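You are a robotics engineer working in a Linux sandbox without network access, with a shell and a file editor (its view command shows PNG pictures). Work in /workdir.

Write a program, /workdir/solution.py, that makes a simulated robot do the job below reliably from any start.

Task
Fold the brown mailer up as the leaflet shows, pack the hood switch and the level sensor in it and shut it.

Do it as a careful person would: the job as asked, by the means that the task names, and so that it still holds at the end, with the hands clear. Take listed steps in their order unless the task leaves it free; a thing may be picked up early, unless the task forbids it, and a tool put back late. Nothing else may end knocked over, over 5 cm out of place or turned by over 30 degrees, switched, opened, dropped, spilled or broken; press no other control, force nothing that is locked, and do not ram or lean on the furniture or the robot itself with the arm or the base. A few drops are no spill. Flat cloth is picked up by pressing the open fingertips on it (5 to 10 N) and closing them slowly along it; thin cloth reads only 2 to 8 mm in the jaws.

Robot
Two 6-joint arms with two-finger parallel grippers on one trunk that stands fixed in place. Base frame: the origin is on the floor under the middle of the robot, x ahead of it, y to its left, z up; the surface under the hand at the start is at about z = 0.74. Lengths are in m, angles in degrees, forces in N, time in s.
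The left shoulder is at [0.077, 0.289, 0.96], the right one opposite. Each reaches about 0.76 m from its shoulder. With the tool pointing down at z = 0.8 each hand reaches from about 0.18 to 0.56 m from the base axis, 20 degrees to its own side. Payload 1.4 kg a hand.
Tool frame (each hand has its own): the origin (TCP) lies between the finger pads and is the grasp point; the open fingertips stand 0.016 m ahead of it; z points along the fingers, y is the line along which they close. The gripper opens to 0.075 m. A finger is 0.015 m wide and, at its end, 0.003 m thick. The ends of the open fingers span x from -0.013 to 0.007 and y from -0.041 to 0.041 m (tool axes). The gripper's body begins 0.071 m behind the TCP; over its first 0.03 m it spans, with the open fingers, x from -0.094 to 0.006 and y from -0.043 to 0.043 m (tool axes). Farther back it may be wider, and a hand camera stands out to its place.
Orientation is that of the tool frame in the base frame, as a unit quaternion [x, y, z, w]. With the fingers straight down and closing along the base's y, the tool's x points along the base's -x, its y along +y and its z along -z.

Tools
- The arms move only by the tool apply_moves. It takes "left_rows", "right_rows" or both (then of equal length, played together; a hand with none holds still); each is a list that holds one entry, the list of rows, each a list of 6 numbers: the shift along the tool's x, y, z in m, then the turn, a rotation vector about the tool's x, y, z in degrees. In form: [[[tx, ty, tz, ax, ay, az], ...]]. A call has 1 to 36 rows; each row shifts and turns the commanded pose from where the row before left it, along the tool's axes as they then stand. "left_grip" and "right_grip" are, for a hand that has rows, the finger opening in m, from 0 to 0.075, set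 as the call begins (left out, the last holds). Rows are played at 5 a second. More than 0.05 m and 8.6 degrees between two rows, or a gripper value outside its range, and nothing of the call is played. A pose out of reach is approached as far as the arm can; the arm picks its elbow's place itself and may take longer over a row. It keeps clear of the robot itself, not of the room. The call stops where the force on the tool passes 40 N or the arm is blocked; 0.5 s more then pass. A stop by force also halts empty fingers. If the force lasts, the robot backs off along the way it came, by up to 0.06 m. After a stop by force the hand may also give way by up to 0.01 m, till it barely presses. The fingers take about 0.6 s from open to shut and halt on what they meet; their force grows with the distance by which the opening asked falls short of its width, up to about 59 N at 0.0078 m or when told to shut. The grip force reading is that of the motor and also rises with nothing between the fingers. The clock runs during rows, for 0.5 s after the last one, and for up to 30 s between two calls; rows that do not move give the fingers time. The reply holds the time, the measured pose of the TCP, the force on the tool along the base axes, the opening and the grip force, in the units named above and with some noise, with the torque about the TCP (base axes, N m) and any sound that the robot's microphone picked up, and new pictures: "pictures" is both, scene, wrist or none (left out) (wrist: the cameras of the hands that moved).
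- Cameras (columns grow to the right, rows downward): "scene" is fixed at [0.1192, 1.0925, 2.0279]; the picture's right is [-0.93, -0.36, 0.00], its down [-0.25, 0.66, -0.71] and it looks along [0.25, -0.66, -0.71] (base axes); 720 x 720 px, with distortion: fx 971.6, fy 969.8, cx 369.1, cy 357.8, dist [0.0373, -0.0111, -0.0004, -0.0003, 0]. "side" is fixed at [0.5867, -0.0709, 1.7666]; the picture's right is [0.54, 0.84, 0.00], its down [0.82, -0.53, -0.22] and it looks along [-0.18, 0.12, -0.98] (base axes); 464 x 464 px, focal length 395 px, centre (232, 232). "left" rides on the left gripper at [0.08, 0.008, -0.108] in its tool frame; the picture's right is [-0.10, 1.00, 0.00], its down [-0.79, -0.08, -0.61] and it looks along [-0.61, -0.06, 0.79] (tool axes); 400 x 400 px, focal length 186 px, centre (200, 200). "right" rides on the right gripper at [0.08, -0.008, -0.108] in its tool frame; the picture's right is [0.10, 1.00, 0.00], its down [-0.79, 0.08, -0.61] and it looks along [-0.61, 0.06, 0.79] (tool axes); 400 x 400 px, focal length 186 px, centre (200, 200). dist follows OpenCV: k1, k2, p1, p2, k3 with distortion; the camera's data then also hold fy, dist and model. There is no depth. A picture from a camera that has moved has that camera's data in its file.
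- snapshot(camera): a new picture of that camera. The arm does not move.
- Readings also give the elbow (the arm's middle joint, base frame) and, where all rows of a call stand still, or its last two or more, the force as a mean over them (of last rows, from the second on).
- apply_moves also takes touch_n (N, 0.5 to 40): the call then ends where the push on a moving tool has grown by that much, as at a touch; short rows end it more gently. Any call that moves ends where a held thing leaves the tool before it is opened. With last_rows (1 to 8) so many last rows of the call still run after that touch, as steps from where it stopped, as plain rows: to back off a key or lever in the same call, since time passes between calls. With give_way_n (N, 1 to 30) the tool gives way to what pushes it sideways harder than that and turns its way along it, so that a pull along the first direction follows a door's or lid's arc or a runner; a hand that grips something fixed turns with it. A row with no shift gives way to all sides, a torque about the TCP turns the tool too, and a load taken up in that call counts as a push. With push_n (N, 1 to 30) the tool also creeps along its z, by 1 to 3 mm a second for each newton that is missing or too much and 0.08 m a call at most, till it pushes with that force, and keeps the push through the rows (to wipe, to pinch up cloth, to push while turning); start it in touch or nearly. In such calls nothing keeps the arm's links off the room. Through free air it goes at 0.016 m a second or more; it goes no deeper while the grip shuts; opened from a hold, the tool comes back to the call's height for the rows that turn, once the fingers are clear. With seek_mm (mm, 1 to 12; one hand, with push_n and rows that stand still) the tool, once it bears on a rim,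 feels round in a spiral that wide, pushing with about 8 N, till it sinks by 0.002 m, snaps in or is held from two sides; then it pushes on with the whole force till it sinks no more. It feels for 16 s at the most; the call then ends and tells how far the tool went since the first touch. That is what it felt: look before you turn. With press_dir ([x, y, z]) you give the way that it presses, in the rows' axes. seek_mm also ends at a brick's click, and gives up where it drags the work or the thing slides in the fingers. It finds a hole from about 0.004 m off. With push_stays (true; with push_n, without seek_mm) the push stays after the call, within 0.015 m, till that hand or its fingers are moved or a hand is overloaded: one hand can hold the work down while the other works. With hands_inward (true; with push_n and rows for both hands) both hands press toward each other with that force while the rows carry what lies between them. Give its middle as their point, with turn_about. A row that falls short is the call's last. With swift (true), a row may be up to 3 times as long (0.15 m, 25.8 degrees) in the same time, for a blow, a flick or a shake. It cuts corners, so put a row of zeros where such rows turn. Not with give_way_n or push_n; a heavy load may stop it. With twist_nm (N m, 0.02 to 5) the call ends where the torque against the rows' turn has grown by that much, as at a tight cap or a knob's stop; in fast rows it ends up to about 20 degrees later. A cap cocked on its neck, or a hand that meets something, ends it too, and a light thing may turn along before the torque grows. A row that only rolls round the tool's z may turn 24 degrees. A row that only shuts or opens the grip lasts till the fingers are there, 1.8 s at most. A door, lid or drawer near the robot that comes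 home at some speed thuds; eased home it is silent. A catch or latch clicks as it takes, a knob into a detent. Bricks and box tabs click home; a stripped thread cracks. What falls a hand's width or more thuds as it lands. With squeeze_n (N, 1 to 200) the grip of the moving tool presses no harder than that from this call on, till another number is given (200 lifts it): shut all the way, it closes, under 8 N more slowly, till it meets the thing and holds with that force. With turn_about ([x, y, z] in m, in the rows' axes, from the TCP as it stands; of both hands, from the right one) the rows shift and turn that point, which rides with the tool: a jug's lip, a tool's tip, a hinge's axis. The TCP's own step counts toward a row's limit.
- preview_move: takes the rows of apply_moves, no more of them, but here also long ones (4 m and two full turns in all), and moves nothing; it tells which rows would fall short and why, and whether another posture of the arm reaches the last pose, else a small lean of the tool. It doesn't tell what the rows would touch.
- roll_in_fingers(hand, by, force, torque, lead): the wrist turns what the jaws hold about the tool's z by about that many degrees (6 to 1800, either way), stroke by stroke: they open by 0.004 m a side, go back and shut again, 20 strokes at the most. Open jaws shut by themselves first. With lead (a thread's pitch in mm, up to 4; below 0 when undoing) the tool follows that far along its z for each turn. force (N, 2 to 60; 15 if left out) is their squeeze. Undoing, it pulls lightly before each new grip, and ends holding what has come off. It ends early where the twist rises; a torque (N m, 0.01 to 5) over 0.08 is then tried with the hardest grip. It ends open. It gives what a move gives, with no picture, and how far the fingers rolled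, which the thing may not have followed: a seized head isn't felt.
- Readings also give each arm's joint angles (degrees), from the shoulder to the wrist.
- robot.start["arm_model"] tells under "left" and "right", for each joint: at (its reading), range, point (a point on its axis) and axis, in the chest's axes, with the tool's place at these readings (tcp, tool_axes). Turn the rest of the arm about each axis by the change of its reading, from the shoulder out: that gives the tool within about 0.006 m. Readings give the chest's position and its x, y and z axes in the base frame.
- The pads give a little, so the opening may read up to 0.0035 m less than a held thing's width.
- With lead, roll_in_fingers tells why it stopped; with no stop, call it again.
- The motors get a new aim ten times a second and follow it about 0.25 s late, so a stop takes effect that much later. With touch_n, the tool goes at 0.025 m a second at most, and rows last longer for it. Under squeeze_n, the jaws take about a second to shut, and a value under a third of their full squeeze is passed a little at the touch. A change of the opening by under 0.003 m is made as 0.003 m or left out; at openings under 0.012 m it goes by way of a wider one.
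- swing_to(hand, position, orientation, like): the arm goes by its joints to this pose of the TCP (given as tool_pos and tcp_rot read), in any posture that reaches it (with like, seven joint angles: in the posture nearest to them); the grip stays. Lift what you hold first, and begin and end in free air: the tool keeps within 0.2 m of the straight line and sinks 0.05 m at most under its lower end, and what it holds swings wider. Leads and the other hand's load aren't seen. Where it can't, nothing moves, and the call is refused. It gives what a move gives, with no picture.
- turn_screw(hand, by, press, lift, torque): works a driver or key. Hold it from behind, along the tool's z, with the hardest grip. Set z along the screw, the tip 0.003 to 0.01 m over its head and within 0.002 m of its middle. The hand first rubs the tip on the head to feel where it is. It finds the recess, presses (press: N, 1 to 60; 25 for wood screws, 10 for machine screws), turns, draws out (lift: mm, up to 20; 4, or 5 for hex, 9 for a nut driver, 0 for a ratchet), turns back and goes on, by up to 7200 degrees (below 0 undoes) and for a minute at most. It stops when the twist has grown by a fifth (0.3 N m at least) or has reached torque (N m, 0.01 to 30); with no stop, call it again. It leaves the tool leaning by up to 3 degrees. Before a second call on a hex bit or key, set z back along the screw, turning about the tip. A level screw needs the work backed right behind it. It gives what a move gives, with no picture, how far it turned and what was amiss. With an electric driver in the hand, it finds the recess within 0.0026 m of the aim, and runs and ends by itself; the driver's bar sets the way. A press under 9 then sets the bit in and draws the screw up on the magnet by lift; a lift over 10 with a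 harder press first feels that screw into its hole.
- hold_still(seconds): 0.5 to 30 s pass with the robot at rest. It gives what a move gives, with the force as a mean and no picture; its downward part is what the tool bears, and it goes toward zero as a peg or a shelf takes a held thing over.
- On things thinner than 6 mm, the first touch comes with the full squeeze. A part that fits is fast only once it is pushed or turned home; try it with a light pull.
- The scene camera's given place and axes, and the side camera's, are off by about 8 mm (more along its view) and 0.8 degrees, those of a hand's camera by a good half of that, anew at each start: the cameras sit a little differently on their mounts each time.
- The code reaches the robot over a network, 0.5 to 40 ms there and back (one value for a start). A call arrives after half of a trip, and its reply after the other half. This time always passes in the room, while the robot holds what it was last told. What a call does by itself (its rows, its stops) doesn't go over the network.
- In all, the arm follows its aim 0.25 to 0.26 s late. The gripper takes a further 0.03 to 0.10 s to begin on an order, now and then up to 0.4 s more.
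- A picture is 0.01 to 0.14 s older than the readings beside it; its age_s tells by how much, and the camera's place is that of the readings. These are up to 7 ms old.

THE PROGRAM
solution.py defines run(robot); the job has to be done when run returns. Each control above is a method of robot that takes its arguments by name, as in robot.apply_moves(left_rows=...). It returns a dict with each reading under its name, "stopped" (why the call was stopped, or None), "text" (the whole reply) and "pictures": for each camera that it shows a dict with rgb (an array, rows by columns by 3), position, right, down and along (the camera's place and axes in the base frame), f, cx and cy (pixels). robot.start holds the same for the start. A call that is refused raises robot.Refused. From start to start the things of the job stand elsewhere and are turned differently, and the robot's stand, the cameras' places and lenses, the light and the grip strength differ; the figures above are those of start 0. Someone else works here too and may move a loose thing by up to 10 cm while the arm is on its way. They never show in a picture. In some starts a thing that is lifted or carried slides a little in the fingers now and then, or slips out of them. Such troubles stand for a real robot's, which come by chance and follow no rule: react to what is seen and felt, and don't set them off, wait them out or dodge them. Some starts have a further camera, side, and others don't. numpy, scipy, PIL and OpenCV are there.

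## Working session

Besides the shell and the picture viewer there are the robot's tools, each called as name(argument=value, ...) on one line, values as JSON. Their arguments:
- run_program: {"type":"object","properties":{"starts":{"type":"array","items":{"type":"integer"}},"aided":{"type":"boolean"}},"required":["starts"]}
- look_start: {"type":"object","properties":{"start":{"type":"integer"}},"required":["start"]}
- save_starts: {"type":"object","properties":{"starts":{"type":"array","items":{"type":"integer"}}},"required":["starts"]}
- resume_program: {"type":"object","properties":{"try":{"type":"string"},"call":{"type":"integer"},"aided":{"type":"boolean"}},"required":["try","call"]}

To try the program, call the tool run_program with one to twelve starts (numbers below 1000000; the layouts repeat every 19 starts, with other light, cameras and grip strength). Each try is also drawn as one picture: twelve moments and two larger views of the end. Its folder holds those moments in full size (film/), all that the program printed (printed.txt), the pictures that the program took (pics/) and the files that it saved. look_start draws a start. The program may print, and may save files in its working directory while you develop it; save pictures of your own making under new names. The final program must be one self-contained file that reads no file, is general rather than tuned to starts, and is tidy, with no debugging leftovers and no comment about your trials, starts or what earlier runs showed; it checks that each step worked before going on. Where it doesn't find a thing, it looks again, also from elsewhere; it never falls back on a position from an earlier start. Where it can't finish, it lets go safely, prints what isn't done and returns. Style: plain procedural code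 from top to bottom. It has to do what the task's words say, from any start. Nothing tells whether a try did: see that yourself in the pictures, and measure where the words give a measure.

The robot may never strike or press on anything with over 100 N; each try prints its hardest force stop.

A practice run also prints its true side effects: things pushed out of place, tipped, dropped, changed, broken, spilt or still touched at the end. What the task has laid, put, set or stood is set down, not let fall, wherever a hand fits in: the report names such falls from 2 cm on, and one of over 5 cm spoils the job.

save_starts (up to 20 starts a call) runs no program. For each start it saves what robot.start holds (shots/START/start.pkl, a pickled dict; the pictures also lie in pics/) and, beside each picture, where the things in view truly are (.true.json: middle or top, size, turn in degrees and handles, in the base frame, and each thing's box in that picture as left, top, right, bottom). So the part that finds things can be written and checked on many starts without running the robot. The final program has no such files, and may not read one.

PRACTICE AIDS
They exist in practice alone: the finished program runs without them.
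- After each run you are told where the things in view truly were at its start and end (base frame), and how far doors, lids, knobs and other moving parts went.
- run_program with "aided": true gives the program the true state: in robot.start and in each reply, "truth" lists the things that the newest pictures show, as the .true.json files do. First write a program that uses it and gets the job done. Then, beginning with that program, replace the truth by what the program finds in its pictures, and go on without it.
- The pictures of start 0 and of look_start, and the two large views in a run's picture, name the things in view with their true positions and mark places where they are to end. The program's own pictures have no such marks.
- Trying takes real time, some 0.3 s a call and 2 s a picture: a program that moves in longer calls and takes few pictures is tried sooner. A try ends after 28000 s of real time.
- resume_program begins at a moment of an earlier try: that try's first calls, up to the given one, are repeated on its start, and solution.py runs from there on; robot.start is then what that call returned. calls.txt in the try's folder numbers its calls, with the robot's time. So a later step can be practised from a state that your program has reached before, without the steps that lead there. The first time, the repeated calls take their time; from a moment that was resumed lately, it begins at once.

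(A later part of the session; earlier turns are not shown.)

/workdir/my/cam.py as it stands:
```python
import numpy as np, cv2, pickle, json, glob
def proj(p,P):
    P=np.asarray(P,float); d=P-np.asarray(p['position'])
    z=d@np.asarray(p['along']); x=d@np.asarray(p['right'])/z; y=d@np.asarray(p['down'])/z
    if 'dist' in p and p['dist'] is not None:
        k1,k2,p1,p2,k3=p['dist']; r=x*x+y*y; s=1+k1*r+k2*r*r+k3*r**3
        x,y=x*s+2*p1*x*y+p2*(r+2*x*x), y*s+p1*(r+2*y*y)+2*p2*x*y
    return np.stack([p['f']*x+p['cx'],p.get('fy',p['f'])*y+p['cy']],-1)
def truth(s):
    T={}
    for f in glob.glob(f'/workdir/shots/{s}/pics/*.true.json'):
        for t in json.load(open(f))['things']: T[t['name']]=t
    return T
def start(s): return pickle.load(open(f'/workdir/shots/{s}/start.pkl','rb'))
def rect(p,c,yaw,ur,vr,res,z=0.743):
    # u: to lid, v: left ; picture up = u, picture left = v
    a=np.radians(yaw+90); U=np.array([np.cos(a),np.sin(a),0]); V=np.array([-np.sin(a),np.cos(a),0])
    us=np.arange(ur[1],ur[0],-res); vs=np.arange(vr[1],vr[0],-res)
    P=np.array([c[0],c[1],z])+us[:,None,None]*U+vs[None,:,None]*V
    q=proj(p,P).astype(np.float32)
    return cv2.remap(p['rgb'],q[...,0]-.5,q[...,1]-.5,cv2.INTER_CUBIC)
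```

```bash
cd /workdir; ls; ls my; wc -l my/*.py; cat my/core.py
```

```text
my
pics
runs
shots
solution.py
start0
__pycache__
a.png
an1.py
an2.py
an3.py
an4.py
an5.py
an6.py
an7.py
an8.py
avg.npy
b.png
blank.py
box.py
cal.pkl
calib.py
cam.py
core.py
design.py
feas.py
geo1.py
lib.py
mont.py
ops.py
plot.py
steps.py
top.py
ws.py
   24 my/an1.py
   16 my/an2.py
   28 my/an3.py
   15 my/an4.py
   18 my/an5.py
   32 my/an6.py
   25 my/an7.py
    7 my/an8.py
   71 my/blank.py
  112 my/box.py
   64 my/calib.py
   21 my/cam.py
  156 my/core.py
   53 my/design.py
   41 my/feas.py
   16 my/geo1.py
  128 my/lib.py
   12 my/mont.py
  115 my/ops.py
   19 my/plot.py
   35 my/steps.py
   15 my/top.py
    9 my/ws.py
 1032 total
import numpy as np, cv2, pickle, time, json
from types import SimpleNamespace
from scipy.spatial.transform import Rotation as Rot
from scipy.ndimage import map_coordinates
np.set_printoptions(precision=4,suppress=True,linewidth=170)
HANDS=('left','right'); SIDE={'left':1,'right':-1}
JOINTS=[0,1,3,4,5,6]
STIFF=np.array([80,80,80,10,10,10.])
PLAY=np.radians([0.15,0.09,0.02,0.09,0.09,0.08])
DOWN=np.diag([-1.,1,-1])
S=SimpleNamespace(dry=False,log=[],cmds=[])
class Stuck(Exception): pass
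def pose(p=(0,0,0),R=None):
    T=np.eye(4);T[:3,3]=p
    if R is not None: T[:3,:3]=R
    return T
def inv(T):
    R=T[:3,:3].T;return pose(-R@T[:3,3],R)
def rv(v): return cv2.Rodrigues(np.asarray(v,float))[0]
def logR(R): return Rot.from_matrix(R).as_rotvec()
def rx(a): return rv([np.radians(a),0,0])
def ry(a): return rv([0,np.radians(a),0])
def rz(a): return rv([0,0,np.radians(a)])
def tf(T,P): return np.asarray(P)@T[:3,:3].T+T[:3,3]
def unit(v): return np.asarray(v,float)/np.linalg.norm(v)
def gap(A,B): return np.r_[A[:3,3]-B[:3,3],logR(A[:3,:3]@B[:3,:3].T)]
def diff(A,B): return gap(A,B)*np.r_[[1000]*3,[57.3]*3]
def between(A,B,n):
    w=logR(A[:3,:3].T@B[:3,:3])
    return [pose(A[:3,3]+(B[:3,3]-A[:3,3])*k/n,A[:3,:3]@rv(w*k/n)) for k in range(1,n+1)]
def read_pose(r,h): return pose(r[h+'_tool_pos'],Rot.from_quat(r[h+'_tcp_rot']).as_matrix())
def read_arm(start,h):
    m=start['arm_model'][h];c=np.array(start['chest position'])
    ax=np.array(m['axis'])[JOINTS];ax/=np.linalg.norm(ax,axis=1)[:,None]
    K=np.array([np.cross(np.eye(3),a) for a in ax])
    return dict(q0=np.radians(np.array(m['at'])[JOINTS]),lim=np.radians(np.array(m['range'])[JOINTS]),pt=np.array(m['point'])[JOINTS]+c,ax=ax,K=K,K2=K@K,
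       T0=pose(np.array(m['tcp'])+c,Rot.from_matrix(np.array(m['tool_axes']).T).as_matrix()))
def chain(h,q):
    A=S.arm[h];a=(q-A['q0'])[:,None,None];Rs=np.eye(3)+np.sin(a)*A['K']+(1-np.cos(a))*A['K2']
    R=np.eye(3);t=np.zeros(3);ps=np.empty((6,3));ax=np.empty((6,3))
    for i in range(6):
        ps[i]=R@A['pt'][i]+t;ax[i]=R@A['ax'][i];R=R@Rs[i];t=ps[i]-R@A['pt'][i]
    T=pose(t,R)@A['T0']
    return T,np.vstack([np.cross(ax,T[:3,3]-ps).T,ax.T]),ps
def fk(h,q): return chain(h,q)[0]
WEIGHT=np.r_[1,1,1,.2,.2,.2]
def ik(h,T,q=None):
    A=S.arm[h];q=np.radians([20,30,90,50,90,0.]) if q is None else q
    for _ in range(40):
        F,Jm,_p=chain(h,q)
        e=np.r_[T[:3,3]-F[:3,3],cv2.Rodrigues(T[:3,:3]@F[:3,:3].T)[0].ravel()]*WEIGHT
        if np.linalg.norm(e)<2e-5: break
        Jm=Jm*WEIGHT[:,None]
        d=np.linalg.solve(Jm.T@Jm+2e-5*np.eye(6),Jm.T@e)
        q=np.clip(q+d*min(1,0.4/max(abs(d))),A['lim'][:,0],A['lim'][:,1])
    return q,np.linalg.norm(e)
def band(h,q):
    T,Jm,ps=chain(h,q);ax=Jm[3:].T;m=T[:3,3]-0.1*T[:3,2]-0.04*T[:3,0]
    lev=lambda j,p: ax[j,1]*(p-ps[j])[0]-ax[j,0]*(p-ps[j])[1]
    g2=0.9*lev(1,ps[2])+0.8*lev(1,ps[3])+1.2*lev(1,m);g3=0.8*lev(2,ps[3])+1.2*lev(2,m)
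    w=[0.44,0.5+1.25*abs(g2),0.6+1.0*abs(g3),1.15+4*abs(lev(3,m)),1.03+4*abs(lev(4,m)),0.95]
    return np.radians(w),np.radians([0,-0.1-0.15*g2,-0.18,0,0,0])
def take(r):
    S.n+=1;S.r=r
    for h in HANDS:
        q=ik(h,read_pose(r,h),np.radians(np.array(r[h+'_joint angles'])[JOINTS]))[0]
        S.read[h]=q;S.lag[h]=ik(h,S.cmd[h],q)[0]-q
        w,o=band(h,q);S.slack[h]=-PLAY*np.clip((S.lag[h]-o)/w,-1,1)
    if 'truth' in r: S.truth.update({t['name'].replace('brown mailer ',''):dict(t,n=S.n) for t in r['truth']})
    if S.n>0: keep()
def keep():
    import os;os.makedirs('st',exist_ok=True)
    d={k:v for k,v in vars(S).items() if k not in('robot','log','dry','cmds')};d['r']={k:v for k,v in S.r.items() if k not in('pictures','truth')}
    pickle.dump(d,open(f'st/{S.n}.pkl','wb'))
def joints(h): return S.read[h]+S.off[h]+S.slack[h]
def tool(h): return fk(h,joints(h))
def begin(robot):
    S.robot=robot;r=robot.start;S.n=-1;S.truth={}
    S.arm={h:read_arm(r,h) for h in HANDS};S.cmd={h:read_pose(r,h) for h in HANDS}
    S.off={h:np.zeros(6) for h in HANDS};S.read={};S.lag={};S.slack={};S.mount={};S.goal={}
    for h in HANDS: S.mount[h]=inv(read_pose(r,h))@cam_pose(r['pictures'][h])
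    take(r)
def swing(h,T):
    r=S.robot.swing_to(hand=h,position=T[:3,3].tolist(),orientation=Rot.from_matrix(T[:3,:3]).as_quat().tolist());S.cmd[h]=T;take(r)
def to_row(A,B):
    D=inv(A)@B;return np.r_[D[:3,3],np.degrees(logR(D[:3,:3]))].tolist()
def play(P,**kw):
    if S.dry:
        for h in P:
            S.cmds+=[(h,T,kw.get(h+'_grip',S.r[h+'_gripper_width'])) for T in P[h]]
            if h in S.goal: S.read[h]=ik(h,S.goal[h][0],joints(h))[0]-S.off[h];S.slack[h]=0*S.off[h]
            S.cmd[h]=P[h][-1]
            if h+'_grip' in kw: S.r[h+'_gripper_width']=kw[h+'_grip']
        return True
    N=max(len(v) for v in P.values());pics=kw.pop('pictures',None)
    P={h:v+[v[-1]]*(N-len(v)) for h,v in P.items()}
    for i in range(0,N,36):
        a=dict(kw)
        for h in P:
            seq=[S.cmd[h]]+P[h][i:i+36]
            a[h+'_rows']=[[to_row(x,y) for x,y in zip(seq,seq[1:])]];S.cmd[h]=seq[-1]
        if pics and i+36>=N: a['pictures']=pics
        r=S.robot.apply_moves(**a)
        bad=r['stopped'] or 'out of reach' in r['text']
        if bad:
            print('STOPPED',S.n+1,r['stopped'],[l for l in r['text'].split('\n') if 'out of reach' in l])
            for h in P: S.cmd[h]=read_pose(r,h)
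        take(r)
        if 'out of reach' in r['text']: raise Stuck('reach')
        for k in r:
            if 'sound' in k or 'heard' in k: print('SOUND',S.n,k,r[k])
        if bad: return False
    return True
def aims(h,way,step,turn):
    """way: poses, or (pose, force) pairs."""
    q=joints(h);cur=fk(h,q);w,o=band(h,q);f0=S.goal.get(h,(None,np.zeros(6)))[1];f0=np.r_[f0,np.zeros(6-len(f0))]
    d=np.clip((S.lag[h]-o-chain(h,q)[1].T@f0/STIFF)/w,-1,1);out=[];prev=S.cmd[h]
    for item in way:
        T,f=item if isinstance(item,tuple) else (item,np.zeros(6));f=np.r_[f,np.zeros(6-len(f))]
        e=diff(T,cur);m=max(1,int(np.ceil(max(np.linalg.norm(e[:3])/1000/step,np.linalg.norm(e[3:])/turn,np.linalg.norm(f-f0)/3))))
        for i,X in enumerate(between(cur,T,m)):
            b,err=ik(h,X,q)
            if err>1e-3: raise Stuck('IK %s %.4f %s'%(h,err,np.degrees(b).round()))
            S.log.append((h,b,X))
            w,o=band(h,b);k=np.clip(abs(b-q)/np.radians(0.12),0,1);d=(1-k)*d+k*np.sign(b-q);q=b
            load=chain(h,b)[1].T@(f0+(f-f0)*(i+1)/m)/STIFF
            X=fk(h,b-S.off[h]+o+(w+PLAY)*d+load);e=diff(X,prev)
            out+=between(prev,X,int(max(np.linalg.norm(e[:3])/48,np.linalg.norm(e[3:])/8.4))+1);prev=X
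        cur=T;f0=f
    S.goal[h]=(cur,f0)
    return out
def go(left=None,right=None,step=0.025,turn=6,rest=1,**kw):
    P={h:aims(h,t if isinstance(t,list) else [t],step,turn) for h,t in(('left',left),('right',right)) if t is not None}
    return play({h:v+[v[-1]]*rest for h,v in P.items()},**kw)
def grip(h,w,n=3,**kw): return play({h:[S.cmd[h]]*n},**{h+'_grip':w},**kw)
def let_go(h,w,n=3):
    """Takes the load off the arm and opens the fingers where they stand."""
    X=fk(h,S.read[h]+band(h,joints(h))[1]);e=diff(X,S.cmd[h]);S.goal[h]=(tool(h),np.zeros(6))
    P=between(S.cmd[h],X,int(max(np.linalg.norm(e[:3])/48,np.linalg.norm(e[3:])/8.4))+1)
    return play({h:P+[X]*n},**{h+'_grip':min(w,.075)},squeeze_n=200)
def cam_pose(p): return pose(p['position'],Rot.from_matrix(np.c_[p['right'],p['down'],p['along']]).as_matrix())
def snap(c):
    if S.dry: return
    r=S.robot.snapshot(camera=c);S.n+=1
    if 'truth' in r: S.truth.update({t['name'].replace('brown mailer ',''):dict(t,n=S.n) for t in r['truth']})
    p=dict(r['pictures'][c]);p['T']=tool(c)@S.mount[c] if c in HANDS else cam_pose(p)
    keep()
    return p
def checkpoint(name=''):
    pickle.dump({k:v for k,v in vars(S).items() if k!='robot'},open(f'state_{S.n}.pkl','wb'));print('CHECKPOINT',S.n,name,'t',S.r['time_s'])
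def restore(robot,f):
    vars(S).update(pickle.load(open('/workdir/runs/'+f,'rb')));S.robot=robot
SHORT={'front wall':'F','back wall':'B','left front ear':'lfe','right front ear':'rfe','left back ear':'lbe','right back ear':'rbe','left outer wall':'lo','left wall top':'lt','left inner wall':'li','right outer wall':'ro','right wall top':'rt','right inner wall':'ri','lid':'lid','left lid wing':'lw','right lid wing':'rw','tuck flap':'tuck'}
def angles():
    m=S.truth.get('brown mailer',{});
    return '#%d M%s,%s,t%s '%(S.n,[round(x*1000) for x in m.get('centre',[])],m.get('yaw'),m.get('tilt'))+' '.join('%s=%.0f%s'%(s,S.truth[k]['now'],'' if S.truth[k]['n']>=S.n else '?') for k,s in SHORT.items() if k in S.truth and abs(S.truth[k]['now'])>0.4)
```

```bash
cd /workdir; cat my/calib.py my/box.py my/design.py
```

```text
from core import *
from blank import fitflat, tips_in_cam, tip_px
TIP=np.array([0.0063,0,0.0157])
def calibrate(M,views):
    """views: hand -> list of (q, picture, blank in camera)."""
    prior=np.r_[np.radians([1,1,1,2,2,2.5]),[.005]*3,np.radians([.5]*3)];prior=np.r_[prior,prior,.03,.03,.002,.1]
    x=np.zeros(28);M0=M.copy();mount0=dict(S.mount)
    tips={}
    for h in HANDS:
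        t=[tips_in_cam(p,p['rgb'].mean(2),mount0[h][1,:3],0.0796) for q,p,T in views[h]]
        tips[h]=np.median([a for a,e in t if e<0.0025],0)
    def res(x):
        M=pose(M0[:3,3]+x[24:27],rz(np.degrees(x[27]))@M0[:3,:3]);out=[x/prior];E=[]
        for i,h in enumerate(HANDS):
            y=x[12*i:12*i+12];X=mount0[h]@pose(y[6:9],rv(y[9:12]))
            for q,p,T in views[h]:
                e=gap(fk(h,q+y[:6]),M@inv(T)@inv(X));out.append(e/np.r_[[.0007]*3,[.003]*3]);E.append(e)
            out.append((tf(X,tips[h])-TIP)/0.0005)
        return np.concatenate(out),M,np.array(E)
    for it in range(4):
        r=res(x)[0];J=np.stack([(res(x+np.eye(28)[k]*1e-5)[0]-r)/1e-5 for k in range(28)],1)
        w=1/(1+(r/3)**2) if it>1 else np.ones(len(r))
        x=x-np.linalg.solve((J.T*w)@J,(J.T*w)@r)
    r,M,E=res(x)
    for i,h in enumerate(HANDS):
        y=x[12*i:12*i+12];S.off[h]=y[:6];S.mount[h]=mount0[h]@pose(y[6:9],rv(y[9:12]))
        print(h,'off',np.degrees(y[:6]).round(1),'cam',(y[6:9]*1000).round(1))
    print('calib rms',(E.std(0)*np.r_[[1000]*3,[57.3]*3]).round(2),'M',M[:3,3],np.degrees(logR(M[:3,:3]))[2])
    return M
PARK={h:pose([0.3,SIDE[h]*0.36,0.93],DOWN) for h in HANDS}
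def setup(robot):
    begin(robot)
    m=S.truth['brown mailer'];M=pose([*m['centre'][:2],0.7428],rz(m['yaw']+90))
    for h in HANDS: swing(h,PARK[h])
    views={}
    for h in HANDS:
        s=SIDE[h];views[h]=[]
        for p,az,le,ro in(([-.02,.10,.13],80,15,0),([-.02,.12,.09],45,15,-20),([0,.04,.1],60,5,20),([-.04,.0,.12],20,10,0),([0.0,.08,.1],0,10,-25)):
            T=pose(M[:3,3]+np.array(p)*[1,s,1],rz(-s*az)@ry(-le)@rx(s*ro)@DOWN)
            go(**{h:T},step=0.035,turn=7.5,rest=2);p=snap(h)
            B,k,e=fitflat(p,inv(p['T'])@M,(30,25,20,15,8,4,3,2,2))
            if k>100 and e<0.4: views[h].append((joints(h),p,B))
            else: print('bad view',k,e)
        go(**{h:PARK[h]},step=0.04,turn=8)
    S.M=calibrate(M,views);S.M[2,3]-=0.0028
    checkpoint('calibrated')
def at(p,R,tip=(0,0,0.016)):
    """Tool pose (base frame) with that tool point at p of the mailer frame."""
    return S.M@pose(np.asarray(p,float)-R@np.asarray(tip),R)
def where(h,tip=(0,0,0.016)): return (tf(inv(S.M)@tool(h),tip)*1000).round(1)

def push(p,R,tip,f):
    """Pose with a force (mailer frame) that acts at that tool point."""
    T=at(p,R,tip);F=S.M[:3,:3]@np.asarray(f,float)
    return T,np.r_[F,np.cross(T[:3,:3]@np.asarray(tip),F)]
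def state(h): return 'w%.1f f%.1f'%(S.r[h+'_gripper_width']*1000,S.r[h+'_gripper_force'])
def frame(y,z): y=unit(y);z=unit(z);return np.c_[np.cross(y,z),y,z]
def cs(a): return np.cos(np.radians(a)),np.sin(np.radians(a))
def wrench(T,F=(0,0,0),tip=(0,0,0),M=(0,0,0)):
    F=S.M[:3,:3]@np.asarray(F,float)
    return T,np.r_[F,np.cross(T[:3,:3]@np.asarray(tip,float),F)+S.M[:3,:3]@np.asarray(M,float)]
def true_M():
    m=S.truth['brown mailer'];return pose([*m['centre'][:2],S.M[2,3]],rz(m['yaw']+90))
def felt(h): return 'F%s M%s'%(np.round(S.r[h+'_contact_force'],1),np.round(S.r[h+'_moment'],2))
from calib import *
X,Y,Z=np.eye(3)
MID=0.0014
PANELS={'front':('base',-X,.049),'back':('base',X,.049),'lid':('back',X,.1042),'tuck':('lid',X,.198)}
for h,s in SIDE.items():
    PANELS.update({h+' front ear':('front',s*Y,.085),h+' back ear':('back',s*Y,.085),h+' wing':('lid',s*Y,.077),
      h+' outer':('base',s*Y,.0882),h+' top':(h+' outer',s*Y,.1432),h+' inner':(h+' top',s*Y,.1502)})
TRUE={'front':'front wall','back':'back wall','lid':'lid','tuck':'tuck flap'}
for h in HANDS: TRUE.update({h+' front ear':h+' front ear',h+' back ear':h+' back ear',h+' wing':h+' lid wing',h+' outer':h+' outer wall',h+' top':h+' wall top',h+' inner':h+' inner wall'})
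def panel(name,A):
    if name=='base': return np.eye(4)
    parent,d,r=PANELS[name];R=rv(np.cross(d,Z)*np.radians(A.get(name,0)));p=d*r+Z*MID
    return panel(parent,A)@pose(p-R@p,R)
def axis(name,A): return panel(name,A)[:3,:3]@np.cross(PANELS[name][1],Z)
def grasp(p,z,y,cam,tip=(0,0,.016)):
    R=frame(y,z)
    if R[:,0]@cam<0: R=R@rz(180)
    return pose(np.asarray(p,float)-R@np.asarray(tip),R)
def true_A(): return {k:S.truth[v]['now'] for k,v in TRUE.items() if v in S.truth}
def tips(h):
    w=S.r[h+'_gripper_width'];return '%s %s'%(where(h,(.004,-w/2,.016)),where(h,(.004,w/2,.016)))
def dry(run,M=None):
    S.dry=True;S.log=[]
    try: run(None)
    except Stuck as e: print('STUCK',e)
    for h in HANDS:
        Q=np.array([q for k,q,T in S.log if k==h])
        if len(Q): L=S.arm[h]['lim'];print(h,'margins',np.degrees(np.minimum(Q-L[:,0],L[:,1]-Q).min(0)).round(),'shelf',round(min(shelf(T,w) for k,T,w in S.cmds if k==h)*1000))

CENTRE={'base':(0,0),'front':(-76.3,0),'back':(76.7,0),'lid':(151.4,0),'tuck':(222.8,0)}
for h,s in SIDE.items(): CENTRE.update({h+' front ear':(-75,106.1*s),h+' back ear':(75,106.1*s),h+' outer':(0,116*s),h+' top':(0,146.8*s),h+' inner':(0,176.8*s),h+' wing':(151.8,96.6*s)})
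def truth_pose(truth=None):
    truth=truth or S.truth;n=max(t['n'] for t in truth.values());A={k:truth[v]['now'] for k,v in TRUE.items() if v in truth};P=[];Q=[]
    for k,v in dict(TRUE,base='brown mailer').items():
        if v in truth and truth[v]['n']==n: P.append(tf(panel(k,A),np.r_[CENTRE[k],1.4]/1000)[:2]);Q.append(truth[v]['centre'][:2])
    P=np.array(P);Q=np.array(Q);p=P-P.mean(0);q=Q-Q.mean(0)
    a=np.degrees(np.arctan2((p[:,0]*q[:,1]-p[:,1]*q[:,0]).sum(),(p*q).sum()))
    return pose([*(Q.mean(0)-rz(a)[:2,:2]@P.mean(0)),.74],rz(a)),A
def sync():
    """Dev: take the mailer's state from the truth."""
    if S.dry: return
    T,A=truth_pose()
    if not hasattr(S,'bias'): S.bias=S.M@inv(T)
    S.M=S.bias@T;S.A=A
def about(p,w): R=rv(w);return pose(p-R@p,R)
def sh(v): return pose(np.asarray(v,float))
def straddle(h,name,side,edge,tilt,cam,lean,press=18,squeeze=12,c=.010,M=.2):
    parent,d,r=PANELS[name];k=np.cross(d,Z);a0=S.A.get(name,0)
    w=min(.075,c+(edge-r)*cs(a0)[0]+.005);p=d*(r-c)+np.asarray(side)+Z*.002
    G=grasp(p+d*w/2,-Z+np.asarray(tilt),d,cam,(.004,0,.016));tip=tf(inv(G),p)
    T=lambda a,dz=0: S.M@sh(Z*dz)@about(p,k*np.radians(a))@G
    go(**{h:T(-2,.03+(edge-r)*cs(a0)[1]),h+'_grip':w},step=.035,turn=8)
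    go(**{h:T(-2,.003)},step=.01)
    go(**{h:[wrench(T(-2,-.001),-2*Z,tip),wrench(T(-2,-.001),-press*Z,tip)]},step=.002);print('pressed',tips(h))
    grip(h,0.03,n=7,squeeze_n=squeeze);print(state(h),tips(h))
    for b in np.linspace(0,lean,9)[1:].reshape(4,2):
        go(**{h:[wrench(T(a),-press*Z,tip,k*M*min(1,a/25)) for a in b]},turn=8,rest=0);print(tips(h),state(h),angles().split(',t')[-1])
    snap(h)
    w=min(.075,S.r[h+'_gripper_width']+.008)
    grip(h,w,n=4,squeeze_n=200)
    go(**{h:[T(lean),S.M@sh((Z*cs(lean)[0]-d*cs(lean)[1])*.01)@inv(S.M)@T(lean),T(lean/2,.06)]});sync();print(angles())
    snap(h)
def fold(h,name,G,a0,a1,opening=.02,squeeze=25,M=.2,N=3,back=.05):
    T=lambda a,s=0: S.M@panel(name,dict(S.A,**{name:a}))@G@sh(-Z*s)
    k=axis(name,S.A)
    go(**{h:T(a0,back),h+'_grip':opening},step=.035,turn=8)
    go(**{h:T(a0)},step=.012);print('at',where(h),angles());snap(h)
    grip(h,0.0,n=7,squeeze_n=squeeze);print(state(h),felt(h),angles())
    for a in a1:
        go(**{h:[wrench(T(b),-N*Z,(0,0,.016),k*M) for b in np.linspace(a0,a,int(abs(a-a0)/6)+2)[1:]]},turn=6);a0=a
        print(a,'err',diff(tool(h),T(a)).round(1),state(h),felt(h),angles())
    snap(h);snap('scene')
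    return T
def nip(h,name,side,edge,cam,lean,t=0,press=8,squeeze=18,M=.3,steps=4,roll=-1.5):
    parent,d,r=PANELS[name];k=np.cross(d,Z);r+=.0033;c=.004
    w=c+edge-r+.004;p=d*(r-c)+np.asarray(side)+Z*.002
    G=grasp(p+d*w/2,-Z-unit(cam)*np.tan(np.radians(t)),d,cam,(.002,0,.016));tip=tf(inv(G),p)
    T=lambda a,dz=0: S.M@sh(Z*dz)@about(p,k*np.radians(a))@G
    go(**{h:T(roll,.03),h+'_grip':w},step=.035,turn=8,squeeze_n=200)
    go(**{h:T(roll,.003)},step=.01)
    go(**{h:[wrench(T(roll,-.001),-2*Z,tip),wrench(T(roll,-.001),-press*Z,tip)]},step=.002);print('pressed',tips(h))
    grip(h,0.03,n=7,squeeze_n=squeeze);print(state(h),tips(h))
    if not S.dry: w=S.r[h+'_gripper_width']
    p=p+d*(c+edge-r+.004-w)/2*[1,1,0];tip=tf(inv(G),p)
    for b in np.linspace(0,lean,2*steps+1)[1:].reshape(steps,2):
        go(**{h:[wrench(T(a),-press*Z,tip,k*M*min(1,a/25)) for a in b]},turn=8,rest=0);print(tips(h),state(h),felt(h),angles().split(',t')[-1])
    snap(h)
    grip(h,w+.01,n=4,squeeze_n=200)
    n=Z*cs(lean)[0]-d*cs(lean)[1]
    go(**{h:[T(lean),S.M@sh(n*.015)@inv(S.M)@T(lean),S.M@sh(-d*.03)@inv(S.M)@T(lean/2,.05)]});sync();print(angles())
    snap(h)
def hand_points(w):
    P=[]
    for s in(-1,1):
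        for d in(.012,.03,.05,.07,.087):
            for x in(.006,-.002-.75*d,-.002-.37*d):
                for y in(0,min(.003+.33*d,.024)): P.append([x,s*(w/2+y),.016-d])
    P+=[[x,y,z] for x in(-.094,-.044,.006) for y in(-.043,0,.043) for z in(-.071,-.10)]
    P+=[[x,y,z] for x in(.065,.1) for y in(-.022,.022) for z in(-.128,-.095)]+[[.035,0,-.125]]
    P+=[[-.044+.034*cs(a)[0],.034*cs(a)[1],z] for a in range(0,360,45) for z in(-.14,-.18,-.22)]
    return np.array(P)
def room(h,T,w,q=None):
    """Joint margin (degrees), clearance over the table and from the shelf (mm)."""
    q,e=ik(h,T,q);L=S.arm[h]['lim'];m=np.degrees(np.minimum(q-L[:,0],L[:,1]-q)).min() if e<5e-4 else -1000*e
    P=tf(T,hand_points(w));shelf=np.maximum(P[:,0]-.165,np.maximum(P[:,2]-.86,.79-P[:,2])).min()
    return np.array([m,(P[:,2].min()-.74)*1000,shelf*1000]),q
def along(h,poses,w):
    q=None;out=[]
    for T in poses: m,q=room(h,T,w,q);out.append(m)
    return np.min(out,0)
def shelf(T,w):
    P=tf(T,hand_points(w));return np.maximum(P[:,0]-.165,np.maximum(P[:,2]-.86,.79-P[:,2])).min()
"""Offline: clearances of the hand against the panels."""
from box import *
import cam as _cam
def mirror(P): return [(u,-v) for u,v in P[::-1]]
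def whole(P): return P+mirror(P)
SHAPE={'base':whole([(-49,88),(49,88)]),
 'front':whole([(-93,0),(-94.5,5.5),(-98.5,9.5),(-104.2,11.3),(-104.2,85),(-49,85)]),
 'back':whole([(49,85),(104.2,85)]),'lid':whole([(104.2,77),(198,77)]),
 'tuck':whole([(198,73),(228,72.7),(238,69.7),(245,62.5),(247.7,52)])}
_S={' front ear':[(-102.3,85),(-101,105),(-86.5,130.3),(-56,130.3),(-52.3,127),(-52.3,85)],
 ' back ear':[(52.3,85),(52.3,127),(56,130.3),(86.5,130.3),(101,105),(102.3,85)],
 ' outer':[(-50.3,88.2),(-50.3,143.2),(50.3,143.2),(50.3,88.2)],' top':[(-46.2,143.2),(-46.2,150.2),(46.2,150.2),(46.2,143.2)],
 ' inner':[(-46,150.2),(-43.5,204),(-9,204),(-8,207),(8,207),(9,204),(43.5,204),(46,150.2)],
 ' wing':[(107,77),(110.5,90),(118,101.5),(130,113),(147,123.5),(176,123.5),(191.5,77)]}
for k,P in _S.items(): SHAPE['left'+k]=P;SHAPE['right'+k]=mirror(P)
def cloud(P):
    P=np.array(P,np.float32);out=[]
    for a,b in zip(P,np.roll(P,-1,0)): out+=list(np.linspace(a,b,int(np.linalg.norm(b-a)/4)+2))
    for u in np.arange(P[:,0].min(),P[:,0].max(),7):
        for v in np.arange(P[:,1].min(),P[:,1].max(),7):
            if cv2.pointPolygonTest(P,(float(u),float(v)),False)>0: out.append((u,v))
    return np.c_[out,np.full(len(out),1.4)]/1000
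CLOUD={k:cloud(P) for k,P in SHAPE.items()}
def hand_dist(P,w):
    x,y,z=P.T;d=.016-z;ay=abs(y)
    finger=np.max([w/2-ay,(ay-w/2-np.minimum(.003+.33*d,.024))*.95,x-.007,(-.002-.75*d-x)*.8,-d,d-.09],0)
    body=np.max([ay-.043,x-.007,-.094-x,.087-d,d-.12],0)
    wrist=np.max([np.hypot(x+.044,y)-.036,.11-d,d-.26],0)
    camera=np.max([ay-.024,x-.1,.06-x,.108-d,d-.147],0)
    stick=np.max([ay-.015,x-.08,-x,.125-d,d-.15],0)
    return np.min([finger,body,wrist,camera,stick],0)
def clear(G,w,A,skip=()):
    out={k:hand_dist(tf(inv(G)@panel(k,A),C),w).min()*1000-1.4 for k,C in CLOUD.items() if k not in skip}
    k=min(out,key=out.get);return out[k],k
def hands_clear(G1,w1,G2,w2):
    P=hand_points(w1);P=np.vstack([P,(P[:,None]+P[None,::3]).reshape(-1,3)[::5]/2]);P=P[hand_dist(P,w1)<.002]
    return hand_dist(tf(inv(G2)@G1,P),w2).min()*1000
def arms():
    st=_cam.start(13);S.arm={h:read_arm(st,h) for h in HANDS}
def scan(h,path,xs,ys,yaws):
    """path: (G,w) in the mailer frame; prints joint margin (shelf clearance where it is small)."""
    for x in xs:
        line='x%.2f'%x
        for y in ys:
            line+=' |y%+.2f'%y
            for a in yaws:
                M=pose([x,y,.74],rz(a));q=None;out=[]
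                for G,w in path: m,q=room(h,M@G,w,q);out.append(m)
                m=np.min(out,0);line+=' %3.0f%s'%(max(m[0],-99),'s' if m[2]<3 else ' ')
        print(line)
def report(name,path):
    c=[clear(G,w,A,skip) for G,w,A,skip in path];low=min(tf(G,hand_points(w))[hand_points(w)[:,2]<0,2].min() for G,w,A,skip in path)
    print(name,'clear',' '.join('%.0f:%s'%(a,''.join(s[0] for s in k.split())) for a,k in c),'low %.0f'%(low*1000))
```

```bash
cd /workdir; cat my/ops.py my/steps.py solution.py
```

```text
from design import *
END=np.array([.003,0,.016])
def lean(*parts):
    """Direction of a tool that leans from upright toward these (direction, degrees)."""
    return unit(-Z-sum(np.asarray(d,float)*np.tan(np.radians(a)) for d,a in parts))
def load(G,F=(0,0,0),tip=END,M=(0,0,0)): return wrench(S.M@G,F,tip,M)
def local(h): return inv(S.M)@tool(h)
def stiffness(h,tip):
    T,J,_=chain(h,joints(h));Jp=J[:3]+np.cross(J[3:].T,T[:3,:3]@tip).T;R=S.M[:3,:3]
    return R.T@np.linalg.inv(Jp/STIFF@Jp.T)@R
def miss(h,G,tip): return tf(G,tip)-tf(local(h),tip)
def press(h,G,w,force,tip=END,high=.03):
    go(**{h:S.M@sh(Z*high)@G,h+'_grip':w},step=.04,turn=8,squeeze_n=200,rest=0)
    go(**{h:S.M@sh(Z*.003)@G},step=.012)
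    go(**{h:[load(sh(-Z*.001)@G,-2*Z,tip),load(sh(-Z*.001)@G,-force*Z,tip)]},step=.002)
def rise(h,high=.06,way=Z):
    G=local(h);go(**{h:[load(G),S.M@sh(np.asarray(way)*high)@G]},step=.03)
def park(h): go(**{h:PARK[h]},step=.045,turn=8,rest=0)
def look(h=None):
    if S.dry: return
    snap(h or 'scene');sync();print(angles())
def drag(target,force=8,gain=1.1):
    start=S.M;e=gap(target,start);end=pose(start[:3,3]+gain*e[:3],rv(gain*e[3:])@start[:3,:3])
    u=np.clip((.33-(start[0,3]+end[0,3])/2)/start[0,0],-.075,.075);u=np.sign(u)*.075 if abs(u)>.035 else 0
    R={h:rz(-60*SIDE[h])@ry(-15)@DOWN for h in HANDS};tip=np.array([.005,0,.016])
    def spot(h,M,dz=0): return pose(tf(M,[u,.1*SIDE[h],.0028+dz])-R[h]@tip,R[h])
    def bear(h,M,F): return spot(h,M,-.001),np.r_[F,np.cross(R[h]@tip,F)]
    go(**{h:spot(h,start,.04) for h in HANDS},left_grip=0,right_grip=0,step=.04,turn=8,rest=0,squeeze_n=200)
    go(**{h:spot(h,start,.003) for h in HANDS},step=.012)
    go(**{h:[bear(h,start,-2*Z),bear(h,start,-force*Z)] for h in HANDS},step=.002)
    far={h:(spot(h,end)-spot(h,start))[:3,3] for h in HANDS};n=int(max(map(np.linalg.norm,far.values()))/.006)+1
    way={h:[] for h in HANDS}
    for A,B in zip([start]+between(start,end,n),between(start,end,n)):
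        for h in HANDS:
            d=(spot(h,B)-spot(h,A))[:3,3];way[h].append(bear(h,B,.4*force*d/max(np.linalg.norm(d),.001)-force*Z))
    go(**way,step=.05)
    go(**{h:[tool(h),sh(Z*.05)@tool(h)] for h in HANDS},step=.03)
    if S.dry: S.M=target
def bite(h,name,side,edge,cam,t=12,top=26,force=16,squeeze=10,c=.010,M=.1):
    """One fingertip holds the parent panel down while the other lifts the flap's edge."""
    parent,d,r=PANELS[name];k=np.cross(d,Z);a0=S.A.get(name,0)
    w=min(.075,c+(edge-r)*cs(a0)[0]+.005);p=d*(r-c)+np.asarray(side)+Z*.002
    G=grasp(p+d*w/2,lean((cam,t)),d,cam,(.004,0,.016));tip=tf(inv(G),p)
    T=lambda a: about(p,k*np.radians(a))@G
    press(h,T(-2),w,force,tip,.03+(edge-r)*cs(a0)[1]);print('pressed',tips(h))
    grip(h,0.03,n=7,squeeze_n=squeeze);print(state(h),tips(h))
    for b in np.linspace(0,top,5)[1:].reshape(2,2):
        go(**{h:[load(T(a),-force*Z,tip,k*M*min(1,a/25)) for a in b]},turn=8,rest=0);print(tips(h),state(h),angles().split(',t')[-1])
    let_go(h,S.r[h+'_gripper_width']+.012)
    go(**{h:[S.M@sh(Z*.012+d*.004)@T(top),S.M@sh(Z*.06)@T(top/2)]});sync();print(angles())
def follow(h,path,tip,limit=8,gain=.6,rounds=2,tol=.004):
    """path: (G, force); pushes harder wherever the tip falls behind."""
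    extra=np.zeros(3)
    for G,F in path:
        for _ in range(rounds):
            go(**{h:load(G,F+extra,tip)},step=.012,turn=5)
            e=miss(h,G,tip);extra+=gain*stiffness(h,tip)@e;extra*=min(1,limit/max(np.linalg.norm(extra),1e-9))
            if not S.dry: print((e*1000).round(0),extra.round(1),angles().split(',t')[-1])
            if np.linalg.norm(e)<tol: break
    return extra
def held(p,az,back,left,tip=END):
    """Tool with its tip at p, leaning toward the front wall and to the left, camera toward az (0 lid, 90 left)."""
    z=lean((-X,back),(Y,left));c=np.r_[cs(az),0];return grasp(p,z,np.cross(z,c),c,tip)
def search(score,lo,hi,n=250,seed=0):
    r=np.random.default_rng(seed);lo=np.array(lo,float);hi=np.array(hi,float);best=None
    for i in range(n):
        x=r.uniform(lo,hi) if i<n//3 else np.clip(best[1]+r.normal(size=len(lo))*(hi-lo)*.15*(1.05-i/n)*r.integers(0,2,len(lo)),lo,hi)
        m=np.array(score(x));v=-np.log(np.exp(-m/3).sum())*3
        if best is None or v>best[0]: best=(v,x,m)
    print('best',best[1].round(0),best[2].round(0));return best[1]
def margins(h,M,G,w,A,skip=()):
    m,q=room(h,M@G,w);P=hand_points(w);P=P[P[:,2]<-.02]
    return [m[0],tf(G,P)[:,2].min()*1000,m[2]-10,clear(G,w,A,skip)[0]]
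def sweep(h,name,point,R,tip,angles,w,k=.0105,limit=12,rounds=2):
    r=abs(np.dot(point,PANELS[name][1]))-PANELS[name][2];a0=S.A.get(name,0);path=[]
    for a in angles:
        B=panel(name,dict(S.A,**{name:a}));path.append((pose(tf(B,point)-R@tip,R),B[:3,2]*k/r*np.clip(a-a0,0,.45*a+5)))
    follow(h,path,tip,limit,rounds=rounds)
def ease(h,name,point,R,tip,angles):
    """Back along the arc, the push fading."""
    f=S.goal[h][1];way=[]
    for i,a in enumerate(angles):
        B=panel(name,dict(S.A,**{name:a}));way.append(load(pose(tf(B,point)-R@tip,R),B[:3,2]*np.linalg.norm(f[:3])*max(0,1-(i+1)/(len(angles)-1)),tip))
    go(**{h:way},step=.006)
def lever(h,name,side,edge,cam,t,top,force=18,squeeze=10):
    """As bite, for a flap whose edge already stands clear of the table."""
    parent,d,r=PANELS[name];k=np.cross(d,Z);a0=S.A[name];c=.070-(edge-r)*cs(a0)[0];p=d*(r-c)+np.asarray(side)+Z*.002
    G=grasp(p+d*.0375,lean((cam,t)),d,cam,(.005,0,.016));tip=tf(inv(G),p)
    T=lambda a: about(p,k*np.radians(a))@G
    press(h,T(1),.075,force,tip,.02+(edge-r)*cs(a0)[1])
    grip(h,0.0,n=6,squeeze_n=squeeze);print(state(h),tips(h))
    for a in np.linspace(0,top,5)[1:]:
        w=S.r[h+'_gripper_width'];g=sh(T(a)[:3,:3]@tip*[0,1,0]*0)
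        near=np.r_[tip[0],np.sign(tip[1])*max(w,.045)/2,tip[2]];B=T(a);B[:3,3]+=p-tf(B,near)
        go(**{h:load(B,-force*Z,near,k*.35*min(1,a/20))},turn=6,rest=2);print(tips(h),state(h),angles().split(',t')[-1])
    let_go(h,.075)
    B=local(h);go(**{h:[S.M@sh(-B[:3,2]*.03+d*.01)@B,S.M@sh(Z*.07)@T(top/2)]});sync();print(angles())
def crease(h,name,point,t,cam,start,tops,squeeze=35,N=6,k=.0105,back=.045):
    """Pinches a panel and turns it about its hinge."""
    parent,d,r=PANELS[name];G=grasp(np.r_[point,MID],-d-np.asarray(cam)*np.tan(np.radians(t)),Z,cam)
    T=lambda a,s=0: panel(name,dict(S.A,**{name:a}))@G@sh(-Z*s);ax=axis(name,S.A);a0=S.A.get(name,0)
    hinge=tf(panel(parent,S.A),d*r+(np.r_[point,0]-d*(np.r_[point,0]@d)));tip=tf(inv(T(0)),hinge)
    mid=lambda a: sh(tf(T(a0),END)-tf(T(a),END))@T(a)
    go(**{h:S.M@mid(start)@sh(-Z*back),h+'_grip':.03},step=.035,turn=8,squeeze_n=200,rest=0)
    go(**{h:S.M@mid(start)},step=.012)
    grip(h,0,n=7,squeeze_n=squeeze);print(state(h),felt(h),angles());a=start;M=0
    for b in tops:
        way=[];up=b>a
        for c in np.linspace(a,b,int(abs(b-a)/6)+2)[1:]:
            m=k*min(c-a0,.45*c+5) if up else M*(c-b)/(a-b)
            way.append(load(T(c),-N*Z*(1+m),tip,ax*m))
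        go(**{h:way},turn=6);M=m;a=b
        print(b,'err',diff(tool(h),S.M@T(b)).round(0),'M%.2f'%M,state(h),angles().split(',t')[-1],S.truth['brown mailer']['tilt'])
    let_go(h,.03);print(angles())
    go(**{h:S.M@T(a,back)},step=.015);sync();print(angles())
from ops import *
KEEP=.63;YIELD=10
def note(*a):
    if not S.dry: print(*a,angles().split(',t')[-1])
def wait(t):
    if not S.dry: take(S.robot.hold_still(seconds=t))
def expect(name,a):
    if S.dry: S.A[name]=a
def lift_ear(h,top=34,force=16,squeeze=11):
    out=Y*SIDE[h];k=np.cross(out,Z);p=X*.071+out*.078+Z*.002;w=.057
    G=grasp(p+out*w/2,lean((-X,6)),out,-X,(.004,0,.016));tip=tf(inv(G),p)
    T=lambda a: about(p,k*np.radians(a))@G
    F=lambda a: load(T(a),-force*Z,tip,k*.1*min(1,a/10))
    press(h,T(-2),w,force,tip,.02);note('pressed',tips(h))
    grip(h,0.02,n=3,squeeze_n=squeeze);note(state(h),tips(h))
    for b in np.linspace(-2,top,9)[1:].reshape(4,2):
        go(**{h:[F(a) for a in b]},turn=1.8,rest=0);note(tips(h),state(h))
    wait(1);note('held',tips(h),state(h))
    let_go(h,S.r[h+'_gripper_width']+.016,2)
    go(**{h:[S.M@sh(Z*.015+out*.004)@T(top*.8),S.M@sh(Z*.06)@T(top/3)]},rest=0);expect(h+' back ear',18)
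def raise_back(h,top=48,squeeze=25,force=10,t=8):
    out=Y*SIDE[h];k=-Y;p=X*.0515+out*.100+Z*.002;hinge=X*.049+out*.1+Z*MID
    G=grasp(p+X*.025,lean((out,t)),X,out,(.004,0,.016));tip=tf(inv(G),hinge);G=about(p,k*np.radians(-1.5))@G
    T=lambda a: about(hinge,k*np.radians(a))@G
    F=lambda a,m=1: load(T(a),-force*Z,tip,k*m*.38*min(1,a/12))
    press(h,T(0),.059,4,tip,.03);note('pressed',tips(h))
    grip(h,0.02,n=3,squeeze_n=squeeze);note(state(h),tips(h))
    go(**{h:F(0)},rest=0)
    for b in np.linspace(0,top,9)[1:].reshape(4,2):
        go(**{h:[F(a) for a in b]},turn=2.5,rest=0);note(tips(h),state(h),felt(h))
    wait(4);note('held',tips(h),state(h))
    rest=KEEP*(top-YIELD)
    go(**{h:F(rest+2,0)},turn=4)
    let_go(h,.06,2);B=local(h)
    go(**{h:[S.M@B@sh(-Z*.03),S.M@sh(Z*.08)@T(rest/2)]},rest=0);expect('back',rest)
import sys; sys.path.insert(0,'/workdir/my')
from steps import *
def run(robot):
    restore(robot,'033_start13/st/31.pkl');sync();h='left'
    lift_ear(h);look(h)
    if S.A['left back ear']<8: return
    raise_back(h);look(h);look()
if __name__=='__main__': dry(run)
```

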